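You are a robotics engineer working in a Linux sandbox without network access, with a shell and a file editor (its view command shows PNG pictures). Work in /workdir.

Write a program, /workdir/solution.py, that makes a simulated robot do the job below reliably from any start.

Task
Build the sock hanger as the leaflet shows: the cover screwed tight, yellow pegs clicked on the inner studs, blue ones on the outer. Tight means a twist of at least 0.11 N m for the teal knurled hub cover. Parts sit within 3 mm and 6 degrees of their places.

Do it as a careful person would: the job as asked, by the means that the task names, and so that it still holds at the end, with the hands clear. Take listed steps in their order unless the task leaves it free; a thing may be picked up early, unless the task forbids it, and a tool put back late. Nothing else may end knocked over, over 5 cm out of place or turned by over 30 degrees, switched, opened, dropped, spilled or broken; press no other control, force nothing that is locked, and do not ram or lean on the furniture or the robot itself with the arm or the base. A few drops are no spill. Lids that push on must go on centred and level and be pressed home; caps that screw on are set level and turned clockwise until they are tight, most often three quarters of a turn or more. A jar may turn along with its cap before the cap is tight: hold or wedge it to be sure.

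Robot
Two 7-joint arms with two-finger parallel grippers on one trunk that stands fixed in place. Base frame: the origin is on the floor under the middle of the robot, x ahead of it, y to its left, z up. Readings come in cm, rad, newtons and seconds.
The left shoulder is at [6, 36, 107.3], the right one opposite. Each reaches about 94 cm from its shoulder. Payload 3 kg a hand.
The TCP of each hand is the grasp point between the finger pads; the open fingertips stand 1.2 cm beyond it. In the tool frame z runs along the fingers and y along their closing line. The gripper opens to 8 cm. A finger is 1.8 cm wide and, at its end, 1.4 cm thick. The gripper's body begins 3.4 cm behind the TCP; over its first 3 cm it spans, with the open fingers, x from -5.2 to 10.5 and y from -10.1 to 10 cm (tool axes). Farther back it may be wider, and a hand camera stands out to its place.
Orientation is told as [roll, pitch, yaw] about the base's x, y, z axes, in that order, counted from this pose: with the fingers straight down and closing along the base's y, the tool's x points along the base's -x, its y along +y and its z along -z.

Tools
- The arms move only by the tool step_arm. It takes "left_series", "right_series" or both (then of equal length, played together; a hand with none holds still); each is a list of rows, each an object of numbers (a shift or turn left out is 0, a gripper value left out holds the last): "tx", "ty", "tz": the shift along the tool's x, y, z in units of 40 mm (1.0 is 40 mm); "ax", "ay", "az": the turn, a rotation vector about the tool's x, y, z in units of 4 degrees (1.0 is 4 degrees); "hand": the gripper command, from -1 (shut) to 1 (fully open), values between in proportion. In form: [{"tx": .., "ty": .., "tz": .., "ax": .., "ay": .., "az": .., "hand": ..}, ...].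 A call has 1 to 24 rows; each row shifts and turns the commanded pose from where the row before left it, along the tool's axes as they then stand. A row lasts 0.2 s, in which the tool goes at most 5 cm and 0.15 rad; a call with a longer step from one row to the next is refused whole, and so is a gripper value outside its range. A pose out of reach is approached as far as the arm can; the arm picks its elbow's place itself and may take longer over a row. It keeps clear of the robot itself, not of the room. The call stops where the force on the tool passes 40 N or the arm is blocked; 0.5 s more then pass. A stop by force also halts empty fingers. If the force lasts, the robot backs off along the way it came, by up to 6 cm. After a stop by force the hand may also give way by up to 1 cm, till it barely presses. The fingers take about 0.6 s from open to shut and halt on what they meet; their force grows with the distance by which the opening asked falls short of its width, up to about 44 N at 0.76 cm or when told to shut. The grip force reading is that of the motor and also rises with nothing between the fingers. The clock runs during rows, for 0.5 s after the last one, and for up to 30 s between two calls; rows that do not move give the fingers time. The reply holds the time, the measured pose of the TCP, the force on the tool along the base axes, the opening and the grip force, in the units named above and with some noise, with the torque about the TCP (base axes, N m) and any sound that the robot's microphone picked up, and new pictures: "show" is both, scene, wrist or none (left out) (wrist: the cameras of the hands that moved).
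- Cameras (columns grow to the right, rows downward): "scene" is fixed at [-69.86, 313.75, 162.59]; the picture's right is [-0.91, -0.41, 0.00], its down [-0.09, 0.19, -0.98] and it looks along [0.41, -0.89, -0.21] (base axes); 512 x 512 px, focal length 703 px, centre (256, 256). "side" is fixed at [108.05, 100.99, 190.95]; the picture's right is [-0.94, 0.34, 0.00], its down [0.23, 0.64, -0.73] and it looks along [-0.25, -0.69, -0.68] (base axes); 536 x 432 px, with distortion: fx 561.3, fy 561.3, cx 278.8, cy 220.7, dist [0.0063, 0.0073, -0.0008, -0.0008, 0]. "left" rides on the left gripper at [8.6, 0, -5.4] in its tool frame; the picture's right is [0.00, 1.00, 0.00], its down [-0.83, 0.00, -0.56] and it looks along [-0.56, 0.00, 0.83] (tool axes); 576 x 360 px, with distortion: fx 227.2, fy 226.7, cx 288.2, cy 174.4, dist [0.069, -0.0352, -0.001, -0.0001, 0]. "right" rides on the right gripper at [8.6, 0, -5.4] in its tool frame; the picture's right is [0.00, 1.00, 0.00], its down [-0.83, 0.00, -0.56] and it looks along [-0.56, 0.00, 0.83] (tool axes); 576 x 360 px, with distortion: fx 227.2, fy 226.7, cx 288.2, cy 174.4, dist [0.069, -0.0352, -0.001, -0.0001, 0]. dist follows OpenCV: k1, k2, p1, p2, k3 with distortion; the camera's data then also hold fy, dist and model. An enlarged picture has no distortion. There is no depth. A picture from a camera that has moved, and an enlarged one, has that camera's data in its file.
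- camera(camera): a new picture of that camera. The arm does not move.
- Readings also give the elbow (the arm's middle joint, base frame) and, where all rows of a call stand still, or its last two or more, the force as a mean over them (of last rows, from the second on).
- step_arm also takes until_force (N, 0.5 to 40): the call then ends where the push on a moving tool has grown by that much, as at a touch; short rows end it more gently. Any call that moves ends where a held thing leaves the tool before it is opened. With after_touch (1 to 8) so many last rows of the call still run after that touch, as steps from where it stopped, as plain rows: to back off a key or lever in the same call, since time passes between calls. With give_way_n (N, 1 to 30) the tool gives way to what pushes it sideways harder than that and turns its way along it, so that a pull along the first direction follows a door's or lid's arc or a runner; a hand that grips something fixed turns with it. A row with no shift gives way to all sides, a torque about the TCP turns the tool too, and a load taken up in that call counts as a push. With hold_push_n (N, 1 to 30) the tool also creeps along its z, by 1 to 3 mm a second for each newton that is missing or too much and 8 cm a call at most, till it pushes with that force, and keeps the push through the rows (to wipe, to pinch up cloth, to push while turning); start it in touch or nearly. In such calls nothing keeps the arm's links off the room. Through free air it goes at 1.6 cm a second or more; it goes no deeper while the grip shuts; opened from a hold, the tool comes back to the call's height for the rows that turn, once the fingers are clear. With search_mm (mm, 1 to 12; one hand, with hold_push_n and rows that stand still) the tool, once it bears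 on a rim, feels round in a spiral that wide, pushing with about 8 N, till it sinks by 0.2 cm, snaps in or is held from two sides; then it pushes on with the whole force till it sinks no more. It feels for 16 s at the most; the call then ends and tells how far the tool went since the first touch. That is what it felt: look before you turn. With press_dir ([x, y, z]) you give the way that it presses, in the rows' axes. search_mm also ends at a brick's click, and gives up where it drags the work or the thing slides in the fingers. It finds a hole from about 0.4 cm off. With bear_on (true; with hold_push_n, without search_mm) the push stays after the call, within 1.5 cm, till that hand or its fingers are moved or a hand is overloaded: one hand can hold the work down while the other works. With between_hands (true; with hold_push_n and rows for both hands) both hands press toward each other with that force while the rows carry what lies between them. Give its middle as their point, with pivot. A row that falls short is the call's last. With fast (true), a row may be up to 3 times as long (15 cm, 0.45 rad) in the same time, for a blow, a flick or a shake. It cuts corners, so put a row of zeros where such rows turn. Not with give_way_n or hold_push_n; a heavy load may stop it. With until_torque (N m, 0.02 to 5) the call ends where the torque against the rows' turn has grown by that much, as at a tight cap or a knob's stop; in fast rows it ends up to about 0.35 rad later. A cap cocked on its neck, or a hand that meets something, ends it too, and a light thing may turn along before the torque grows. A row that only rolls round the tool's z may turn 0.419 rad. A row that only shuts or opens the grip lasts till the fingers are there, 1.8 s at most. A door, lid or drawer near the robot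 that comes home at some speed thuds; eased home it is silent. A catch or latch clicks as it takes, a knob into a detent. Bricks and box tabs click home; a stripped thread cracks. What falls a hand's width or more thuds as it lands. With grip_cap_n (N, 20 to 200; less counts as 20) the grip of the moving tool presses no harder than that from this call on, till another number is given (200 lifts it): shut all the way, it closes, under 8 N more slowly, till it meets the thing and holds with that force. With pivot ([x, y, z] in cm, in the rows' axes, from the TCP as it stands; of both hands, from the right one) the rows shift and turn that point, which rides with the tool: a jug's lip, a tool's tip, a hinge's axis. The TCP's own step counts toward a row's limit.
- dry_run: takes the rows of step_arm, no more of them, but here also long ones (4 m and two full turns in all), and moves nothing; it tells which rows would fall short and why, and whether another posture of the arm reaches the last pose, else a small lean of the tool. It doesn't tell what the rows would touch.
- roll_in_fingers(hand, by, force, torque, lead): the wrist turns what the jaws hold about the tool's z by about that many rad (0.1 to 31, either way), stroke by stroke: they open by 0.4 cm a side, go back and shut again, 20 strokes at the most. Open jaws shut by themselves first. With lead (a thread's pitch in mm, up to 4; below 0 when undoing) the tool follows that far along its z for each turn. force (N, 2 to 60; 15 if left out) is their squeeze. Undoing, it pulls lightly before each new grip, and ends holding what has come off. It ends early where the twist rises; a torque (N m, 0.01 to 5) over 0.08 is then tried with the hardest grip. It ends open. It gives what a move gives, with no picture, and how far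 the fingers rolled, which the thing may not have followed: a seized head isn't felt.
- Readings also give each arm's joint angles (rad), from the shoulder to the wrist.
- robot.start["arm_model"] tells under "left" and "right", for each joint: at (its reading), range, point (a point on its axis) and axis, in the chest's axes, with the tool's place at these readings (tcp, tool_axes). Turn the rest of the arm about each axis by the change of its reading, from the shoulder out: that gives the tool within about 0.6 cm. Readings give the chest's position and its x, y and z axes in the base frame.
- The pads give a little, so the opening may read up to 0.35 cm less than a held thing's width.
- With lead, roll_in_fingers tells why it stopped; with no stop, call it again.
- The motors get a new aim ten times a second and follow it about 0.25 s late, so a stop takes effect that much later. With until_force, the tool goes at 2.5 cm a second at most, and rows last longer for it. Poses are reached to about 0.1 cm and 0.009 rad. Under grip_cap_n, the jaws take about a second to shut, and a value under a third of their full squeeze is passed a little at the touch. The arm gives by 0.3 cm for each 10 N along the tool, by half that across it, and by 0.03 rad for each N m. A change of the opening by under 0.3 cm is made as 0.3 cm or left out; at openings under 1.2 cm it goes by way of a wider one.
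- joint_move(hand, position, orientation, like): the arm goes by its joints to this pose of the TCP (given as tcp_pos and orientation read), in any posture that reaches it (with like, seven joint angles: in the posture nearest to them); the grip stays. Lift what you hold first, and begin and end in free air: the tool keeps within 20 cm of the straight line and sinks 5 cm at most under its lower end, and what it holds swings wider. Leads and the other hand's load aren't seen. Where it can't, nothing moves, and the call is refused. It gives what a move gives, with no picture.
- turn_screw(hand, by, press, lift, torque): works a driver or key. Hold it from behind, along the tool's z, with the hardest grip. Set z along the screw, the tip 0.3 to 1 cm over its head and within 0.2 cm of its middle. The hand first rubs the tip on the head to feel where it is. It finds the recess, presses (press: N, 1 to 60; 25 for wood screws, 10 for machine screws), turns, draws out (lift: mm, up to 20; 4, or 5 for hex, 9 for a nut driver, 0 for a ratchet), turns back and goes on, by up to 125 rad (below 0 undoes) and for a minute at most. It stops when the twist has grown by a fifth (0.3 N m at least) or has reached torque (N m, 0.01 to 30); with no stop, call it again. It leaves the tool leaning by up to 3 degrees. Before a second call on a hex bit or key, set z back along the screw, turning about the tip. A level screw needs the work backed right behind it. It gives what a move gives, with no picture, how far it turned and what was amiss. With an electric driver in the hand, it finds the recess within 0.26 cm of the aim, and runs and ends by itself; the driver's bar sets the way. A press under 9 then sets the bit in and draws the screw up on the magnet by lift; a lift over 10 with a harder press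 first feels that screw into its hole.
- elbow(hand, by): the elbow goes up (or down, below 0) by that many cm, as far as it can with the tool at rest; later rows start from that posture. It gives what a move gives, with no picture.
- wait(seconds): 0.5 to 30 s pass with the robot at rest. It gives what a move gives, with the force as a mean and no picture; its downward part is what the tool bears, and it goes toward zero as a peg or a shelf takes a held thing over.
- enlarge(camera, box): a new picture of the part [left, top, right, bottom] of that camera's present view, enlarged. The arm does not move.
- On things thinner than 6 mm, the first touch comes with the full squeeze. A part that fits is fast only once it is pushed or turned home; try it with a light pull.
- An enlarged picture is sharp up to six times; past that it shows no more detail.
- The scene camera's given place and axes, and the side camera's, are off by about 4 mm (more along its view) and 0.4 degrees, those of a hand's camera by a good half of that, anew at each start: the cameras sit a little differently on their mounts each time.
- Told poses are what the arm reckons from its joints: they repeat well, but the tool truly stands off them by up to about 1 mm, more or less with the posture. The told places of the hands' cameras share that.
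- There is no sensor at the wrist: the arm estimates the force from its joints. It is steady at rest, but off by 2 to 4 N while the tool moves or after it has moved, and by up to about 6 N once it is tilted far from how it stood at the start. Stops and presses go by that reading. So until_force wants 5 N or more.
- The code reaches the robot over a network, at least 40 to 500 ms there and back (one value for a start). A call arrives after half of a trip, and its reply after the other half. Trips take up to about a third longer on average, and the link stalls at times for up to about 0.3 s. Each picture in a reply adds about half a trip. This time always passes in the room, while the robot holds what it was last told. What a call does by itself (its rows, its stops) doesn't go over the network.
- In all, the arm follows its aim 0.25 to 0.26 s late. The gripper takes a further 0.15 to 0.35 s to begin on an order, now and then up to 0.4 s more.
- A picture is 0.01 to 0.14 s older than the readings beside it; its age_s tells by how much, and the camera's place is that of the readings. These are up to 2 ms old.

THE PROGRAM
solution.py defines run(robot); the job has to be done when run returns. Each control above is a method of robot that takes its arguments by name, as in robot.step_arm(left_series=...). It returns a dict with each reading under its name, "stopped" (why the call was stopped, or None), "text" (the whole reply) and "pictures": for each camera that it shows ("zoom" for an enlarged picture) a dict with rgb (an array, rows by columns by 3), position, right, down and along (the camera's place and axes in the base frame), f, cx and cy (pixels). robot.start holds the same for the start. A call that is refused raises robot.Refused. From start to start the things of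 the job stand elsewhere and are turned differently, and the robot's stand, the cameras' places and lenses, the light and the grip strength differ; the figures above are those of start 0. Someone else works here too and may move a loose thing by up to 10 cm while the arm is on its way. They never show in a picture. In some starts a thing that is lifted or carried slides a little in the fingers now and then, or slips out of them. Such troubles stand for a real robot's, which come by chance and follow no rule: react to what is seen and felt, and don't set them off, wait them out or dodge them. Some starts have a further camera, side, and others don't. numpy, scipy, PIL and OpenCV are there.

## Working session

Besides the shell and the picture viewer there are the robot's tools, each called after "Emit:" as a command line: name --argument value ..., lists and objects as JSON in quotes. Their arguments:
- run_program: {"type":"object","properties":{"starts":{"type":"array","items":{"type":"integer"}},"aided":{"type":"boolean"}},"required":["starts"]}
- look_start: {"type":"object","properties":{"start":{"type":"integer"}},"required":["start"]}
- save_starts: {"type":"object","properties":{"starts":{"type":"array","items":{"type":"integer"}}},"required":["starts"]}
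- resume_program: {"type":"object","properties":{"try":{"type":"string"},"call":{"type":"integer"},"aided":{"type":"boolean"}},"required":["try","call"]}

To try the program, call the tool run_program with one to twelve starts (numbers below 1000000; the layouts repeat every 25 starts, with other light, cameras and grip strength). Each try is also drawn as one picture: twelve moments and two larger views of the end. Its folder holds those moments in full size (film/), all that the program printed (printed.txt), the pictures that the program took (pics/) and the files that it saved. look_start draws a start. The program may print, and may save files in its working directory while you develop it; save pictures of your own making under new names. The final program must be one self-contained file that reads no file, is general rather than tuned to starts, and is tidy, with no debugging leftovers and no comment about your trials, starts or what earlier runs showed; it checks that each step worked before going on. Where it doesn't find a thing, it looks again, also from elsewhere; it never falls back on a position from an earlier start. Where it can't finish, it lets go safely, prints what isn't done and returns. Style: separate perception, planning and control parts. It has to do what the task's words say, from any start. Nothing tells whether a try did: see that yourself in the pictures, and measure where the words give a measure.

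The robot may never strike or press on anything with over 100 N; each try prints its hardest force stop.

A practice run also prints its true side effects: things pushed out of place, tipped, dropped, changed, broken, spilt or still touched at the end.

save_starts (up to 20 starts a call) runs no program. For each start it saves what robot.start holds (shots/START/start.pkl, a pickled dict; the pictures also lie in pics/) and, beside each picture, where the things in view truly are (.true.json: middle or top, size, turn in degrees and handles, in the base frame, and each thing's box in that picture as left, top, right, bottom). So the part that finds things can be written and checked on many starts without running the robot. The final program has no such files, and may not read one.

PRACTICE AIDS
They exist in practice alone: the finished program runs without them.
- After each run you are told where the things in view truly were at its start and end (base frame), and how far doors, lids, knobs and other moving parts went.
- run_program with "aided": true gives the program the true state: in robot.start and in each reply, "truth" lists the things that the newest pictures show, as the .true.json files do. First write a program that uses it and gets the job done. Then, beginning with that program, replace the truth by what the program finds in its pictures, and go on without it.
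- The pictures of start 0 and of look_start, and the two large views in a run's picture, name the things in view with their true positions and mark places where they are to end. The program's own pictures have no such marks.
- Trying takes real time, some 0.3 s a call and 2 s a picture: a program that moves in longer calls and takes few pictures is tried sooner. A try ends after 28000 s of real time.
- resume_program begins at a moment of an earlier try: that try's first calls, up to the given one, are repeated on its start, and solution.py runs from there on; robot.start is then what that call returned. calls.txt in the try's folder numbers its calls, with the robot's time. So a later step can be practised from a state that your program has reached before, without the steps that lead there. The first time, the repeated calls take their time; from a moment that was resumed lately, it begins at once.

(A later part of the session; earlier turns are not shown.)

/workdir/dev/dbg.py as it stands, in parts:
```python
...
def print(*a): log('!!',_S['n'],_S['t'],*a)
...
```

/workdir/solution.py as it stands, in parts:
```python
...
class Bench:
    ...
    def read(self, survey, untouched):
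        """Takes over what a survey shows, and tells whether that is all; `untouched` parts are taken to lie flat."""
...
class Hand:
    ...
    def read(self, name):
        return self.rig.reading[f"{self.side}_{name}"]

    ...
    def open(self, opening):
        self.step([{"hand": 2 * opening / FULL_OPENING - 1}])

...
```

View /tmp/m2.png

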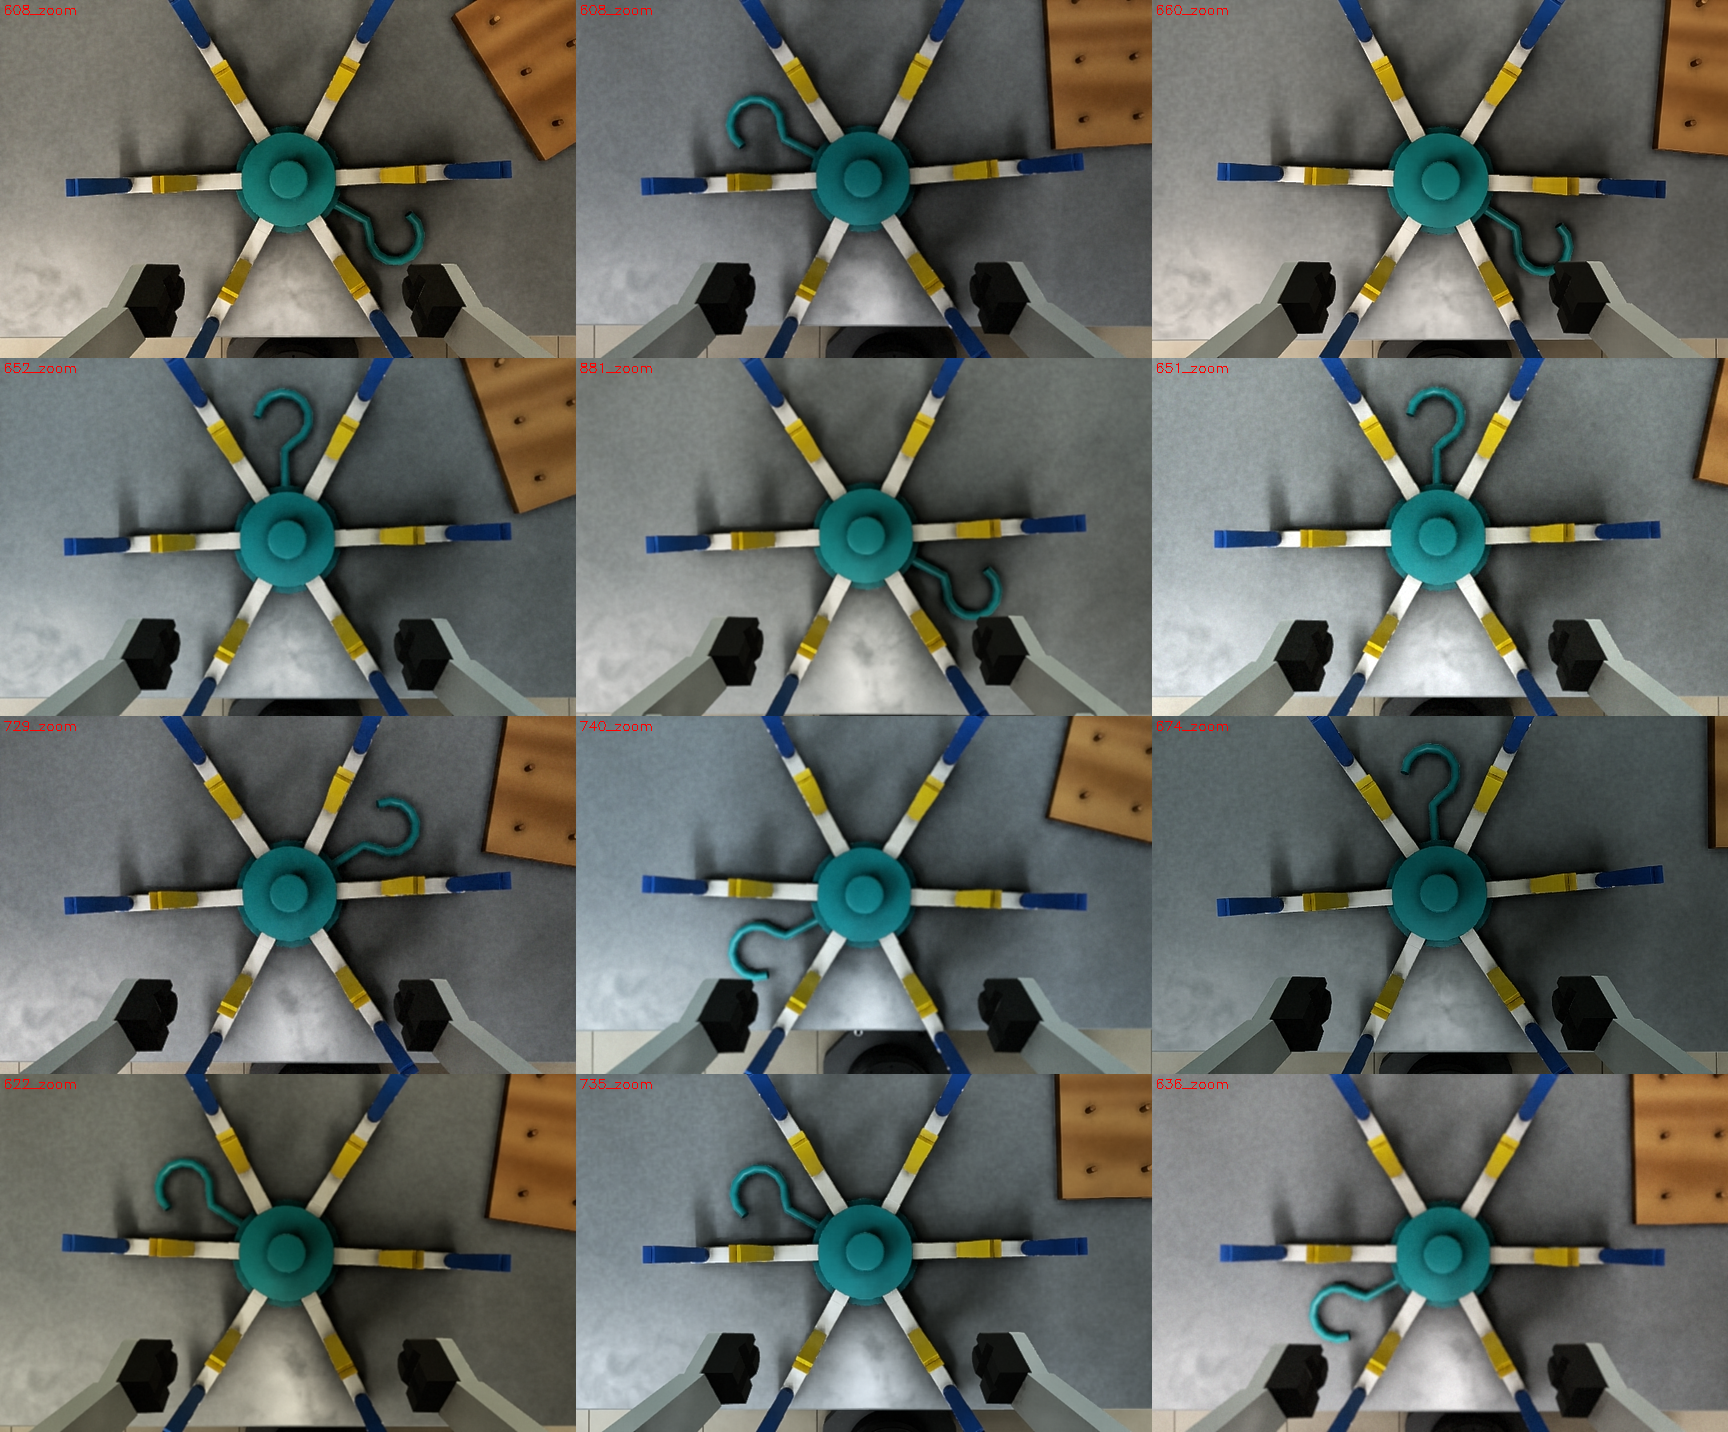

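View /workdir/runs/037_start815/film.png

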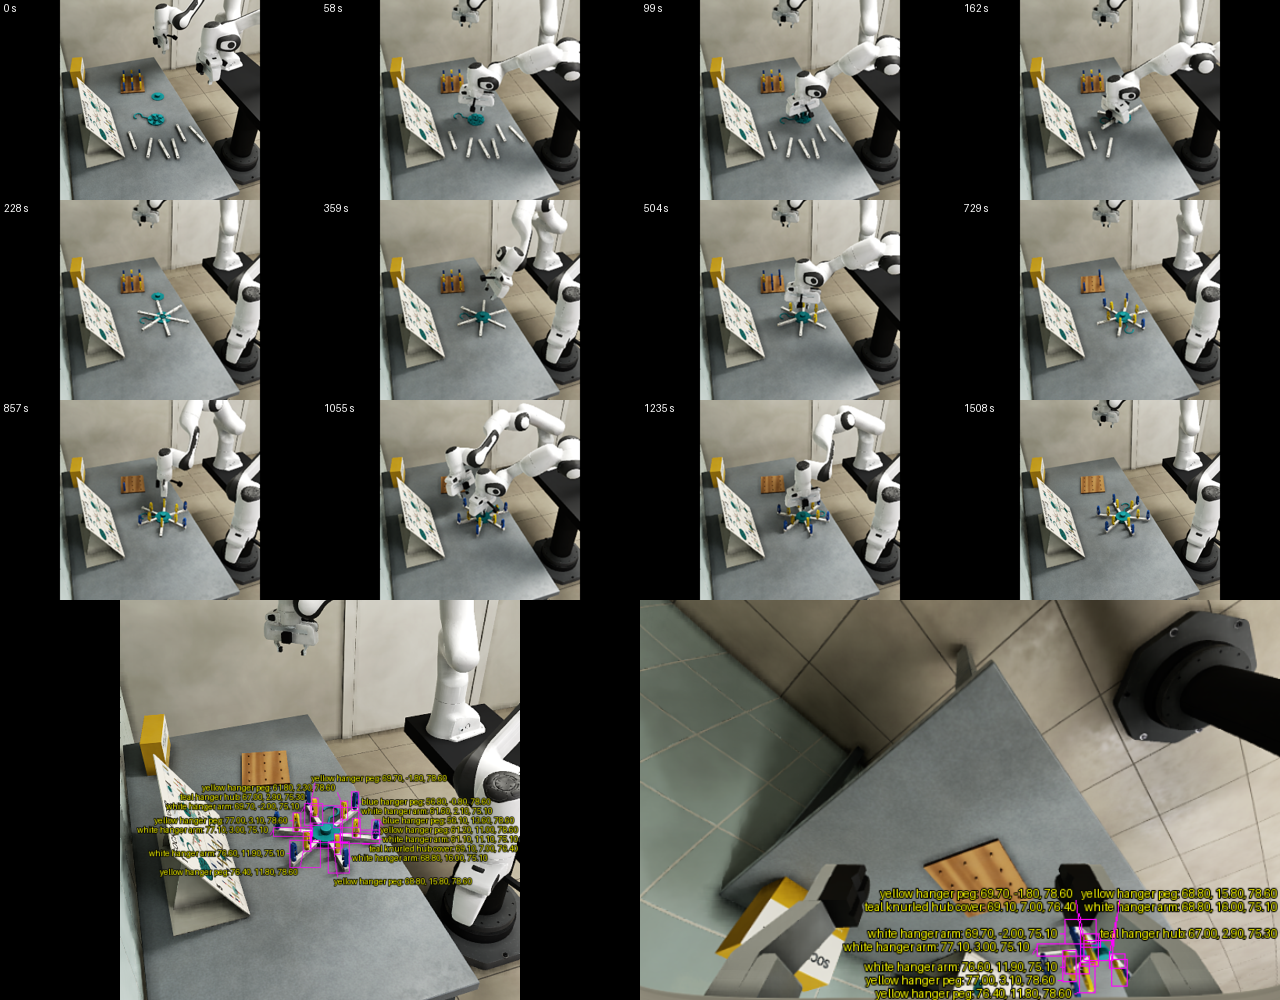

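```bash
cd /workdir && python3 - <<'E'
import ast,re,collections
s=open('solution.py').read(); t=ast.parse(s)
names=collections.Counter(re.findall(r'[A-Za-z_]\w*',s))
defs=set()
for n in ast.walk(t):
    if isinstance(n,(ast.FunctionDef,ast.ClassDef)): defs.add(n.name)
    if isinstance(n,ast.Name) and isinstance(n.ctx,ast.Store): defs.add(n.id)
    if isinstance(n,ast.Attribute) and isinstance(n.ctx,ast.Store): defs.add(n.attr)
    if isinstance(n,ast.alias): defs.add(n.asname or n.name)
print('used once:',[d for d in defs if names[d]==1])
for f in ast.walk(t):
    if isinstance(f,ast.FunctionDef):
        st={n.id for n in ast.walk(f) if isinstance(n,ast.Name) and isinstance(n.ctx,ast.Store)}|{a.arg for a in f.args.args}
        ld={n.id for n in ast.walk(f) if isinstance(n,ast.Name) and isinstance(n.ctx,ast.Load)}
        u=st-ld-{'_','self'}
        if u: print('unused in',f.name,u)
E
grep -n -i "open(\|print(\|truth\|debug\|trial\|pickle\|todo\|start [0-9]" solution.py; md5sum solution.py; cat src/20_shapes_core.py src/40_survey.py
```

```text
used once: ['yaw1']
unused in merged {'weight'}
unused in path {'yaw1'}
352:def footprint(things):
1432:            points = footprint([there])
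1481:                or rest.clearance(footprint([thing]) + stroke * way) < -0.9):
1511:    return apply(pose @ inverse(bench.hub.pose), footprint(bench.hanger()))
1780:    def open(self, opening):
2053:        hand.open(0)
2060:        hand.open(opening)
2135:        hand.open(0)
2214:                print(f"Looking the table over again: {mishap}.")
2526:                hand.open(0)
2527:                hand.open(grip.opening)
2537:        print(f"Not done: {', '.join(job.undone())}." if job.undone() else "The sock hanger is built.")
c31d059b52f4aa345af44582849975d2  solution.py
# ============================================================================
# Models of the parts and of the gripper
# ============================================================================


class Shape:
    """A rigid part as a union of convex pieces, with the edges that a camera can trace.

    `solids` are traced and hide what lies behind them, `marks` (flat outlines such as the
    mouth of a hole) are only traced, `screens` only hide, `bulk` only takes up room.
    """

    def __init__(self, solids=(), marks=(), screens=(), bulk=()):
        self.pieces = list(solids) + list(screens) + list(bulk)
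        self.hulls, corners, ends, normals, owners = [], [], [], [], []
        count = 0
        for points in solids:
            hull = ConvexHull(points)
            for face, beside in enumerate(hull.neighbors):
                for k, other in enumerate(beside):
                    pair = hull.equations[[face, other], :3]
                    if other > face and pair[0] @ pair[1] < 0.9999:
                        ends.append(np.delete(hull.simplices[face], k) + count)
                        normals.append(pair)
                        owners.append(len(self.hulls))
            self.hulls.append(np.unique(hull.equations.round(6), axis=0))
            corners.append(points)
            count += len(points)
        for points in marks:
            for k in range(len(points)):
                ends.append(np.array([k, (k + 1) % len(points)]) + count)
                normals.append([UP, UP])
                owners.append(-1)
            corners.append(points)
            count += len(points)
        for points in screens:
            self.hulls.append(np.unique(ConvexHull(points).equations.round(6), axis=0))
            corners.append(points)
        self.corners = np.vstack(corners)
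        self.ends, self.normals, self.owners = np.array(ends), np.array(normals), np.array(owners)
        if ends:
            self.sharp = ((self.normals[:, 0] * self.normals[:, 1]).sum(1) < 0.8) | (self.owners < 0)

    def skins(self):
        """Points all over each piece."""
        return [cloud([piece]) for piece in self.pieces]

    def cloud(self):
        return np.vstack(self.skins)

    def hides(self, points, eye, margin=-0.004):
        """Which points (own frame) are hidden from the eye by this shape."""
        hidden = np.zeros(len(points), bool)
        for planes in self.hulls:
            start = points @ planes[:, :3].T + planes[:, 3] - margin
            slope = (planes[:, :3] @ eye + planes[:, 3] - margin) - start
            with np.errstate(divide="ignore", invalid="ignore"):
                cross = -start / slope
            enter = np.where(slope < 0, cross, 0.0).max(1)
            leave = np.where(slope >= 0, cross, 1.0).min(1)
            hidden |= np.maximum(enter, 0.0) < np.minimum(leave, 1.0)
        return hidden

    def trace(self, view, pose, blockers=(), spacing=5.0, everywhere=False):
        """Points on the visible edges: (edge index, fraction along it, own-frame point, tangent)."""
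        eye = apply(inverse(pose), view.position)
        a, b = self.corners[self.ends[:, 0]], self.corners[self.ends[:, 1]]
        facing = (self.normals * (eye - a)[:, None]).sum(2) > 0
        edges = np.flatnonzero((facing[:, 0] != facing[:, 1]) | (self.sharp & facing.all(1)))
        length = np.linalg.norm(view.project(apply(pose, a[edges])) - view.project(apply(pose, b[edges])), axis=1)
        total = np.cumsum(np.minimum(length, 2000.0))
        at = np.arange(spacing / 2, total[-1], spacing)
        which = np.searchsorted(total, at)
        part = ((total[which] - at) / np.minimum(length[which], 2000.0))[:, None]
        edges = edges[which]
        points = a[edges] + part * (b[edges] - a[edges])
        world = apply(pose, points)
        keep = view.covers(world) | everywhere
        edges, part, points, world = edges[keep], part[keep], points[keep], world[keep]
        keep = ~self.hides(points, eye)
        for k, planes in enumerate(self.hulls):
            buried = (points @ planes[:, :3].T + planes[:, 3]).max(1) < 0.005
            keep &= ~buried | (self.owners[edges] == k) | (self.owners[edges] < 0)
        for shape, place in list(blockers) + view.blockers:
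            back = inverse(place)
            keep &= ~shape.hides(apply(back, world), apply(back, view.position), margin=0.06)
        tangents = b[edges] - a[edges]
        tangents /= np.linalg.norm(tangents, axis=1, keepdims=True)
        return edges[keep], part[keep], points[keep], tangents[keep]


def box(x0, x1, y0, y1, z0, z1):
    return grid((x0, x1), (y0, y1), (z0, z1))


def ring(radius, z, centre=(0, 0), sides=20):
    a = np.arange(sides) * 2 * math.pi / sides
    radius *= 2 / (1 + math.cos(math.pi / sides))
    return np.stack([centre[0] + radius * np.cos(a), centre[1] + radius * np.sin(a), np.full(sides, z)], 1)


def lathe(profile, centre=(0, 0), sides=20):
    """A convex body of revolution from (radius, height) pairs."""
    return np.vstack([ring(r, z, centre, sides) for r, z in profile])


def slab(outline, half):
    """An (x, z) outline drawn out to both sides in y."""
    return np.array([(x, y, z) for x, z in outline for y in (-half, half)], float)


def rod(a, b, radius):
    """A level round bar between two points."""
    along = b - a
    bar = lathe([(radius, 0), (radius, np.linalg.norm(along))], sides=12)[:, [2, 0, 1]]
    return apply(flat_frame(*a, math.atan2(along[1], along[0])), bar)


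def cloud(pieces, spacing=0.6):
    """Points all over convex pieces."""
    points = []
    for piece in pieces:
        axes = [np.linspace(a, b, 2 + int((b - a) / spacing)) for a, b in zip(piece.min(0), piece.max(0))]
        nodes, planes = grid(*axes), ConvexHull(piece).equations
        depth = (nodes @ planes[:, :3].T + planes[:, 3]).max(1)
        points += [piece, nodes[(depth < 1e-6) & (depth > -0.9 * spacing)]]
    return np.vstack(points)


HUES = {"wood": (12, 34, 0.5), "yellow": (36, 62, 0.5), "teal": (168, 203, 0.25), "blue": (208, 245, 0.4)}

# Maps of the table top: rows run along x, columns along y.
MAP_CORNER, MAP_CELL, MAP_SIZE = np.array([42.0, -62.0]), 0.2, (320, 620)
MAP_POINTS = MAP_CORNER + MAP_CELL * np.indices(MAP_SIZE).transpose(1, 2, 0)


def map_value(layer, points):
    cells = np.clip(((points[..., :2] - MAP_CORNER) / MAP_CELL).round().astype(int), 0, np.array(MAP_SIZE) - 1)
    return layer[cells[..., 0], cells[..., 1]]


def map_paint(layer, outline, value):
    cv2.fillConvexPoly(layer, ((outline - MAP_CORNER) / MAP_CELL).round().astype(np.int32)[:, ::-1], value)


def map_level(z, stride=1):
    points = MAP_POINTS[::stride, ::stride]
    return np.dstack([points, np.full(points.shape[:2], z)])


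def map_peak(layer):
    return MAP_POINTS[np.unravel_index(layer.argmax(), layer.shape)]


def map_disc(diameter):
    return cv2.getStructuringElement(cv2.MORPH_ELLIPSE, (int(diameter / MAP_CELL) | 1,) * 2)


def map_blobs(mask):
    """The points of each connected patch, the largest first."""
    count, labels = cv2.connectedComponents(mask.astype(np.uint8))
    return sorted((MAP_POINTS[labels == k] for k in range(1, count)), key=len, reverse=True)


def silhouette(view, things, margin):
    """The pixels that (shape, pose) pairs cover, widened by `margin` pixels."""
    mask = np.zeros(view.rgb.shape[:2], np.uint8)
    for shape, pose in things:
        for piece in shape.pieces:
            points = apply(pose, piece)
            points = points[view.local(points)[:, 2] > 0.5]
            if len(points) > 2:
                cv2.fillConvexPoly(mask, cv2.convexHull(view.project(points).round().astype(np.int32)), 1)
    return cv2.dilate(mask, np.ones((2 * margin + 1,) * 2, np.uint8)) > 0


def colour_layers(view):
    """Pictures of where each of the parts' colours shows, balanced on the grey of the table."""
    rgb = 255 * view.light ** (1 / GAMMA)
    pale = np.ptp(rgb, axis=2) < 0.3 * rgb.max(2)
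    grey = np.median(rgb[pale & (rgb.max(2) > 35)], axis=0) if pale.mean() > 0.1 else np.full(3, 90.0)
    hue, saturation, value = cv2.split(cv2.cvtColor((rgb / grey).astype(np.float32), cv2.COLOR_RGB2HSV))
    layers = {name: (hue > low) & (hue < high) & (saturation > least) & (value > 0.15)
              for name, (low, high, least) in HUES.items()}
    layers["grey"] = (saturation < 0.13) & (value > 0.4)
    layers["white"] = np.log(np.clip((rgb / grey).min(2), 0.6, 4.0))
    layers["open"] = ~silhouette(view, view.blockers, 6)
    return {name: layer.astype(np.float32) for name, layer in layers.items()}


def pale_layer(layers, scale):
    """Where something as narrow as an arm is lighter than its surroundings; `scale` is in pixels per cm."""
    kernel = np.ones((int(3.4 * scale) | 1,) * 2, np.uint8)
    return (cv2.morphologyEx(layers["white"], cv2.MORPH_TOPHAT, kernel) > 0.25).astype(np.float32)


def find_hook(view, hub):
    """The hub's pose, turned so that the middle line of its hook lies on teal, and the share of it that does."""
    teal = cv2.GaussianBlur(colour_layers(view)["teal"], (0, 0), 0.25 * view.scale(hub[:3, 3]))
    poses = [hub @ flat_frame(0, 0, 0, yaw) for yaw in np.radians(np.arange(0, 360, 0.1))]
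    shares = view.sample(view.project([apply(pose, HOOK_POINTS) for pose in poses]), teal).mean(1)
    return poses[shares.argmax()], shares.max()


class Evidence:
    """What pictures say for and against a part of one kind at any point, the known things set apart."""

    def __init__(self, views, layers, kind, known, spot):
        self.views, self.depths = views, []
        alike = [thing for thing in known if COLOURS[thing.kind] == COLOURS[kind]]
        others = [thing for thing in known if thing not in alike and thing.kind != "board"]
        for view, layer in zip(views, layers):
            margin = math.ceil(0.3 * view.focal[0] / np.linalg.norm(view.position - spot))
            taken = silhouette(view, placed(alike), margin)
            shown = (layer[COLOURS[kind]] > 0.5) & ~taken
            disc = cv2.getStructuringElement(cv2.MORPH_ELLIPSE, (4 * margin + 1,) * 2)
            shown = cv2.morphologyEx(shown.astype(np.uint8), cv2.MORPH_CLOSE, disc) > 0
            moot = (taken | silhouette(view, placed(others), 1)) & ~shown
            inside, outside = (cv2.distanceTransform(mask.astype(np.uint8), cv2.DIST_L2, 5)
                               for mask in (shown | moot, ~shown))
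            self.depths.append((inside - outside) * (layer["open"] * ~moot))

    def at(self, points):
        """For each picture: how deep (cm) each of an (n, m) array of points lies within the part's colour."""
        return np.array([np.clip(view.sample(view.project(points), depth) * view.local(points)[..., 2] / view.focal[0],
                                 -0.5, 0.6) * view.covers(points) for view, depth in zip(self.views, self.depths)])


class Survey:
    """Pictures from above, merged into maps of the table top."""

    def __init__(self, views, table=None):
        self.views = views
        self.layers = [colour_layers(view) for view in views]
        self.table = self.measure_table() if table is None else table
        for view, layers in zip(views, self.layers):
            layers["pale"] = pale_layer(layers, view.focal[0] / (view.position[2] - self.table))
        self.top = self.find_top()
        self.backdrop = self.find_backdrop()
        inside = np.zeros(MAP_SIZE, np.uint8)
        map_paint(inside, self.top + (-6, 0), 1)
        self.field = (inside > 0) & (self.backdrop == 0)

    def stack(self, name, z, stride=1):
        """One layer of every picture laid on the level z, and where each picture shows that level."""
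        points = map_level(z, stride)
        values, seen = [], []
        for view, layers in zip(self.views, self.layers):
            pixels = view.project(points)
            values.append(view.sample(pixels, layers[name]))
            seen.append(view.sample(pixels, layers["open"]) * view.covers(points))
        return np.array(values), np.array(seen, np.float32)

    def merged(self, name, height):
        """The layer at a height over the table; pictures from straight above count most."""
        values, seen = self.stack(name, self.table + height)
        for weight, view in zip(seen, self.views):
            slant = ((MAP_POINTS - view.position[:2]) ** 2).sum(2) / (view.position[2] - self.table) ** 2
            weight /= (1 + slant) ** 4
        return (values * seen).sum(0) / (seen.sum(0) + 1e-6)

    def share(self, name, bodies):
        """For each row of points the share that shows the colour, over all pictures that hold it."""
        shown, seen = 0.0, 1e-6
        for view, layers in zip(self.views, self.layers):
            pixels = view.project(bodies)
            weight = view.sample(pixels, layers["open"]) * view.covers(bodies)
            shown, seen = shown + (view.sample(pixels, layers[name]) * weight).sum(1), seen + weight.sum(1)
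        return shown / seen

    def nearest_views(self, point, count=2):
        views = [view for view in self.views if view.covers(point, 30)]
        return sorted(views, key=lambda view: np.linalg.norm(view.position - point))[:count]

    def measure_table(self):
        """The level at which the teal parts of all pictures fall on each other."""
        def agreement(z):
            values, seen = self.stack("teal", z + 0.7, stride=2)
            shared = (values * seen).sum(0)
            return (shared ** 2 - ((values * seen) ** 2).sum(0)).sum() / ((shared * (seen.sum(0) - 1)).sum() + 1)

        coarse = max(np.arange(62.0, 88.0), key=agreement)
        return max(coarse + np.arange(-0.8, 0.9, 0.2), key=agreement)

    def find_top(self):
        """The outline of the table top: its near edge, and as far as its grey goes to both sides."""
        grey = self.merged("grey", 0)
        ys = np.arange(-45.0, 45.0, 0.5)

        def contrast(edge):
            line = np.stack([edge[0] + edge[1] * ys, ys], 1)
            return sum(np.sign(d) * map_value(grey, line + (d, 0)).mean() for d in (-2.0, -1.0, -0.3, 0.3, 1.0, 2.0))

        x, slope = max(itertools.product(np.arange(45.0, 66.0, 0.2), np.arange(-0.12, 0.121, 0.01)), key=contrast)
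        rows = (MAP_POINTS[:, 0, 0] > x + 3) & (MAP_POINTS[:, 0, 0] < x + 25)
        ys = MAP_POINTS[0, grey[rows].mean(0) > 0.6, 1]
        far = MAP_POINTS[-1, 0, 0]
        return hull_of([(x + slope * y + ahead, y) for y in (ys.min(), ys.max()) for ahead in (0, far - x)])

    def find_backdrop(self):
        """Heights of what stands along the far side, taken as a steep ramp: the white leaflet, and all beyond reach."""
        white = cv2.morphologyEx(np.clip(self.merged("white", 0), 0, 0.45), cv2.MORPH_CLOSE, map_disc(4.0))
        beyond = np.cumsum(white[::-1] - 0.24, axis=0)[::-1]
        ys, far = MAP_POINTS[0, :, 1], MAP_POINTS[-1, 0, 0]
        mask, best = (MAP_POINTS[..., 0] > far - 3).astype(np.uint8), (0.0, None)
        for x, slope in itertools.product(np.arange(85.0, far, 0.3), np.arange(-0.5, 0.51, 0.02)):
            foot = np.stack([x + slope * ys, ys], 1)
            sums = np.cumsum(map_value(beyond, foot))
            last = (sums - np.minimum.accumulate(sums)).argmax()
            first = sums[:last + 1].argmin()
            if sums[last] - sums[first] > best[0]:
                best = (sums[last] - sums[first], foot[[first, last]])
        if best[0]:
            map_paint(mask, hull_of(np.vstack([best[1], best[1] + ((20, -8), (20, 8))])), 1)
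        return np.minimum(1.5 * MAP_CELL * cv2.distanceTransform(cv2.dilate(mask, map_disc(2.0)), cv2.DIST_L2, 5), 30)

    def teal(self):
        return (self.merged("teal", 0.6) * self.field).astype(np.float32)

    def hub(self):
        """The pose of the teal disc that has a hook, or None."""
        teal = cv2.GaussianBlur(self.teal(), (0, 0), 1.0)
        discs = cv2.filter2D(teal, -1, map_disc(2 * HUB_RADIUS) / map_disc(2 * HUB_RADIUS).sum(dtype=np.float32))
        inner = discs > 0.8 * cv2.dilate(discs, map_disc(8.0))
        centres = MAP_POINTS[::2, ::2][(inner & (discs > 0.45))[::2, ::2]]
        side = np.cross(np.gradient(HOOK_POINTS, axis=0), UP)
        side *= 1.1 / np.linalg.norm(side, axis=1, keepdims=True)
        best = (0.25, None)
        for yaw in np.radians(np.arange(0, 360, 2.0)) if len(centres) else ():
            on, left, right = (map_value(teal, centres[:, None] + apply(flat_frame(0, 0, 0, yaw), points)[:, :2])
                               for points in (HOOK_POINTS, HOOK_POINTS + side, HOOK_POINTS - side))
            score = (on - np.maximum(left, right)).mean(1) * map_value(discs, centres)
            if score.max() > best[0]:
                best = (score.max(), flat_frame(*centres[score.argmax()], self.table, yaw))
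        return best[1]

    def cover(self, hub):
        """The pose that the loose cover has if it lies flat; it is taken to lie on the hub if no other teal shows."""
        teal = self.teal()
        disc = map_disc(2 * COVER_RADIUS) / map_disc(2 * COVER_RADIUS).sum(dtype=np.float32)
        away = np.linalg.norm(MAP_POINTS - hub[:2, 3], axis=2)
        whole, beside = (cv2.filter2D(layer, -1, disc) for layer in (teal, teal * (away > HUB_RADIUS + 0.5)))
        centre = map_peak(whole + 0.5 * beside - (beside < 0.08) * (1 + 0.02 * away) - (whole < 0.6) * 2)
        pose = flat_frame(*centre, self.table, 0)
        return fit_pose(COVER, pose, self.nearest_views(pose[:3, 3]), ROUND).pose

    def bars(self, count, spared=()):
        """Up to `count` white bars of an arm's size, as arm poses; `spared` outlines are left out."""
        white = self.merged("white", 1.2)
        ridge = np.clip(cv2.morphologyEx(white, cv2.MORPH_TOPHAT, map_disc(3.4)) / 0.45, 0, 1).astype(np.float32)
        ridge *= self.field
        for outline in spared:
            map_paint(ridge, outline, 0)
        offsets = (np.indices((75, 75)).transpose(1, 2, 0) - 37) * MAP_CELL
        angles = np.radians(np.arange(0, 180, 3.0))
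        scores = []
        for angle in angles:
            along, across = np.abs(offsets @ heading(angle)), np.abs(offsets @ heading(angle + math.pi / 2))
            core, flank = (along < 6.9) & (across < 0.6), (along < 6.9) & (across > 1.1) & (across < 1.7)
            scores.append(cv2.filter2D(ridge, -1, (core / core.sum() - 0.7 * flank / flank.sum()).astype(np.float32)))
        scores, bars = np.array(scores), []
        while scores.max() > 0.45 and len(bars) < count:
            k, *cell = np.unravel_index(scores.argmax(), scores.shape)
            middle, angle = MAP_POINTS[tuple(cell)], angles[k]
            offset = MAP_POINTS - middle
            taken = (np.abs(offset @ heading(angle)) < 9) & (np.abs(offset @ heading(angle + math.pi / 2)) < 1.2)
            for j in np.flatnonzero(np.abs(wrap(angles - angle, math.pi)) < 0.35):
                scores[j][taken] = 0
            if depth_in(self.top, middle) > -1:
                bars.append(self.arm_on_bar(white, middle, angle))
        return bars

    def arm_on_bar(self, white, middle, angle):
        """The arm's pose, its hole being the darker of the bar's two ends."""
        bar, own = flat_frame(*middle, self.table, angle), frame((ARM_MIDDLE, 0, 0))
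        pose = fit_pose(ARM, bar @ inverse(own), self.nearest_views(bar[:3, 3]), basis=own).pose
        poses = [pose, pose @ flat_frame(2 * ARM_MIDDLE, 0, 0, math.pi)]
        hole = [(x, y, 0) for x in (-0.2, 0, 0.2) for y in (-0.15, 0.15)]
        return min(poses, key=lambda pose: map_value(white, apply(pose, hole)).mean())

    def board(self):
        """The pose of the wooden board that the pegs stand on, or None."""
        values, seen = self.stack("wood", self.table + BOARD_TOP)
        wood = cv2.morphologyEx(((values * seen).max(0) > 0.6).astype(np.uint8), cv2.MORPH_OPEN, map_disc(0.8))
        for points in map_blobs(cv2.morphologyEx(wood * self.field, cv2.MORPH_CLOSE, map_disc(2.4))):
            centre, size, angle = cv2.minAreaRect(points.astype(np.float32))
            if min(size) > 1.5 * BOARD_HALF[1] and max(size) < 2.6 * BOARD_HALF[0]:
                pose = flat_frame(*centre, self.table, math.radians(angle + 90 * (size[0] < size[1])))
                views = self.nearest_views(pose[:3, 3])
                pose = fit_pose(BOARD, pose, [view.tints() for view in views], stages=(0.6,) + STAGES).pose
                return fit_pose(BOARD, pose, views, stages=STAGES[1:]).pose
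        return None

    def showing(self, thing):
        """The share of an arm, a peg or the cover that shows its colour at or close to its place."""
        if thing.kind == "arm":
            body = grid(np.arange(0.8, ARM_END, 1.0), (-0.2, 0.2), [0.9])
        elif thing.kind == "cover":
            body = ring(COVER_RADIUS - 0.5, 0.2)
        else:
            body = grid((-0.45, 0.45), (-0.3, 0.3), (2.4, 3.0, 4.2, 5.0, 5.8))
        shifts = grid(np.arange(-0.6, 0.7, 0.2), np.arange(-0.6, 0.7, 0.2), [0.0])
        return self.share(COLOURS[thing.kind], shifts[:, None] + apply(thing.pose, body)).max()

    def standing_peg(self, pose):
        """The peg that stands near this pose, or None."""
        peg = max((Thing(colour, pose) for colour in STUDS), key=self.showing)
        return peg if self.showing(peg) > 0.68 else None

    def patches(self, colour, count, known):
        """Up to `count` places on the table where a peg's colour shows that the known things do not account for."""
        evidence = Evidence(self.views, self.layers, colour, known, np.append(self.views[0].position[:2], self.table))
        score = np.max([evidence.at(map_level(self.table + z, 2)).sum(0) for z in (0.7, 1.4, 2.2, 3.0, 4.4)], axis=0)
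        score = cv2.GaussianBlur(np.maximum(score, 0) * self.field[::2, ::2], (0, 0), 1.0)
        points, poses = MAP_POINTS[::2, ::2], []
        while score.max() > 0.15 and len(poses) < count:
            near = np.linalg.norm(points - points[np.unravel_index(score.argmax(), score.shape)], axis=2) < PEG_TOP - 1
            poses.append(flat_frame(*np.average(points[near], axis=0, weights=score[near]), self.table, 0))
            score[near] = 0
        return poses


class Scan:
    """Close pictures from several sides of a part that may lie anyhow."""

    def __init__(self, views, hunch, known, table):
        self.views, self.hunch, self.known, self.table = views, hunch, known, table
        self.blockers = placed(thing for thing in known if thing.kind != "board"
                               and np.linalg.norm(thing.middle - hunch.middle) < 18)

    def spines(self):
        """The lines of the part's length that account for most of its colour, as frames: lying, and steeper."""
        spot = np.append(self.hunch.middle[:2], self.table)
        layers = [colour_layers(view) for view in self.views]
        for view, layer in zip(self.views, layers):
            layer["pale"] = pale_layer(layer, view.scale(spot))
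        evidence = Evidence(self.views, layers, self.hunch.kind, self.known, spot)
        line = np.linspace(-1, 1, 11)[:, None] * (SPINES[self.hunch.kind][1] - 0.3, 0, 0)
        pitches = np.arange(0, 0.35, 0.1) if self.hunch.kind == "arm" else np.linspace(0, math.pi / 2, 11)
        centres = spot + grid(np.arange(-3.6, 3.7, 0.3), np.arange(-3.6, 3.7, 0.3), np.arange(0.6, 5.8, 0.3))
        centres = centres[np.argsort(-evidence.at(centres[:, None] + line[3:8] * 0.2).mean((0, 2)))[:300]]
        rays = np.array([(spot - view.position) / math.dist(spot, view.position) for view in self.views])
        bands = collections.defaultdict(list)
        for yaw, pitch in itertools.product(np.radians(np.arange(0, 360, 5)), pitches):
            axes = rotation((0, 0, yaw)) @ rotation((0, pitch, 0))
            points = centres[:, None] + line @ axes.T
            lengths = np.linalg.norm(np.cross(rays, axes[:, 0]), axis=1) + 0.2
            score = lengths @ evidence.at(points).mean(2) - np.maximum(self.table + 0.45 - points[:, -1, 2], 0)
            bands[int(pitch / 0.6)].append((score.max(), frame(centres[score.argmax()], axes)))
        best = [max(band, key=lambda item: item[0]) for band in bands.values()]
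        return [spine for _, spine in sorted(best, key=lambda item: -item[0])]

    def refine(self, pose):
        """Searches and fits a long part near a pose."""
        shape, own = self.hunch.shape, SPINES[self.hunch.kind][0]
        lever = SPINES[self.hunch.kind][1]
        sigma = (0.6, 0.4, 0.4, 0.3, 0.1, 0.1)
        for spans in ((1.0, 0.4, 0.4, 0, 0, 0), (0, 0.2, 0.4, 0, 0.6 / lever, 0.4 / lever)):
            pose = search_pose(shape, pose, self.views, spans, 0.2, self.blockers, own, lever)
        pose = fit_pose(shape, pose, self.views, sigma, (0.35, 0.25, 0.15), self.blockers, own).pose
        pose = search_pose(shape, pose, self.views, (1.5, 0.15, 0.15, 0.15, 0, 0), 0.15, self.blockers, own, lever=1)
        return fit_pose(shape, pose, self.views, sigma, STAGES[1:], self.blockers, own)

    def fit_long_part(self):
        """Tries both ways round and every roll about a spine, and goes on from the best fits."""
        own = SPINES[self.hunch.kind][0]
        rolls = np.radians(np.arange(-90, 91 if self.hunch.kind == "arm" else 90, 30))
        for spine in self.spines():
            fits = [self.refine(spine @ flat_frame(0, 0, 0, turn) @ roll_frame(roll) @ inverse(own))
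                    for turn, roll in itertools.product((0, math.pi), rolls)]
            for _ in range(2):
                fits += [self.refine(fit.pose) for fit in sorted(fits, key=lambda fit: -fit.support)[:2]]
            yield from fits
            if max(fit.support for fit in fits) > 0.65:
                return

    def fit_cover(self):
        """Tries the heights at which it can lie."""
        for height in (0.0, 0.5, 1.0, 1.5, 2.0):
            pose = flat_frame(*self.hunch.pose[:2, 3], self.table + height, 0)
            pose = search_pose(COVER, pose, self.views, (2.4, 2.4, 0, 0, 0, 0), 0.3, self.blockers)
            yield fit_pose(COVER, pose, self.views, (1, 1, 1, 0.2, 0.2, 0), (0.6, 0.45) + STAGES, self.blockers)

    def fit(self):
        """The fit that the pictures confirm best."""
        fits = self.fit_cover() if self.hunch.kind == "cover" else self.fit_long_part()
        return max(fits, key=lambda fit: fit.support)
```

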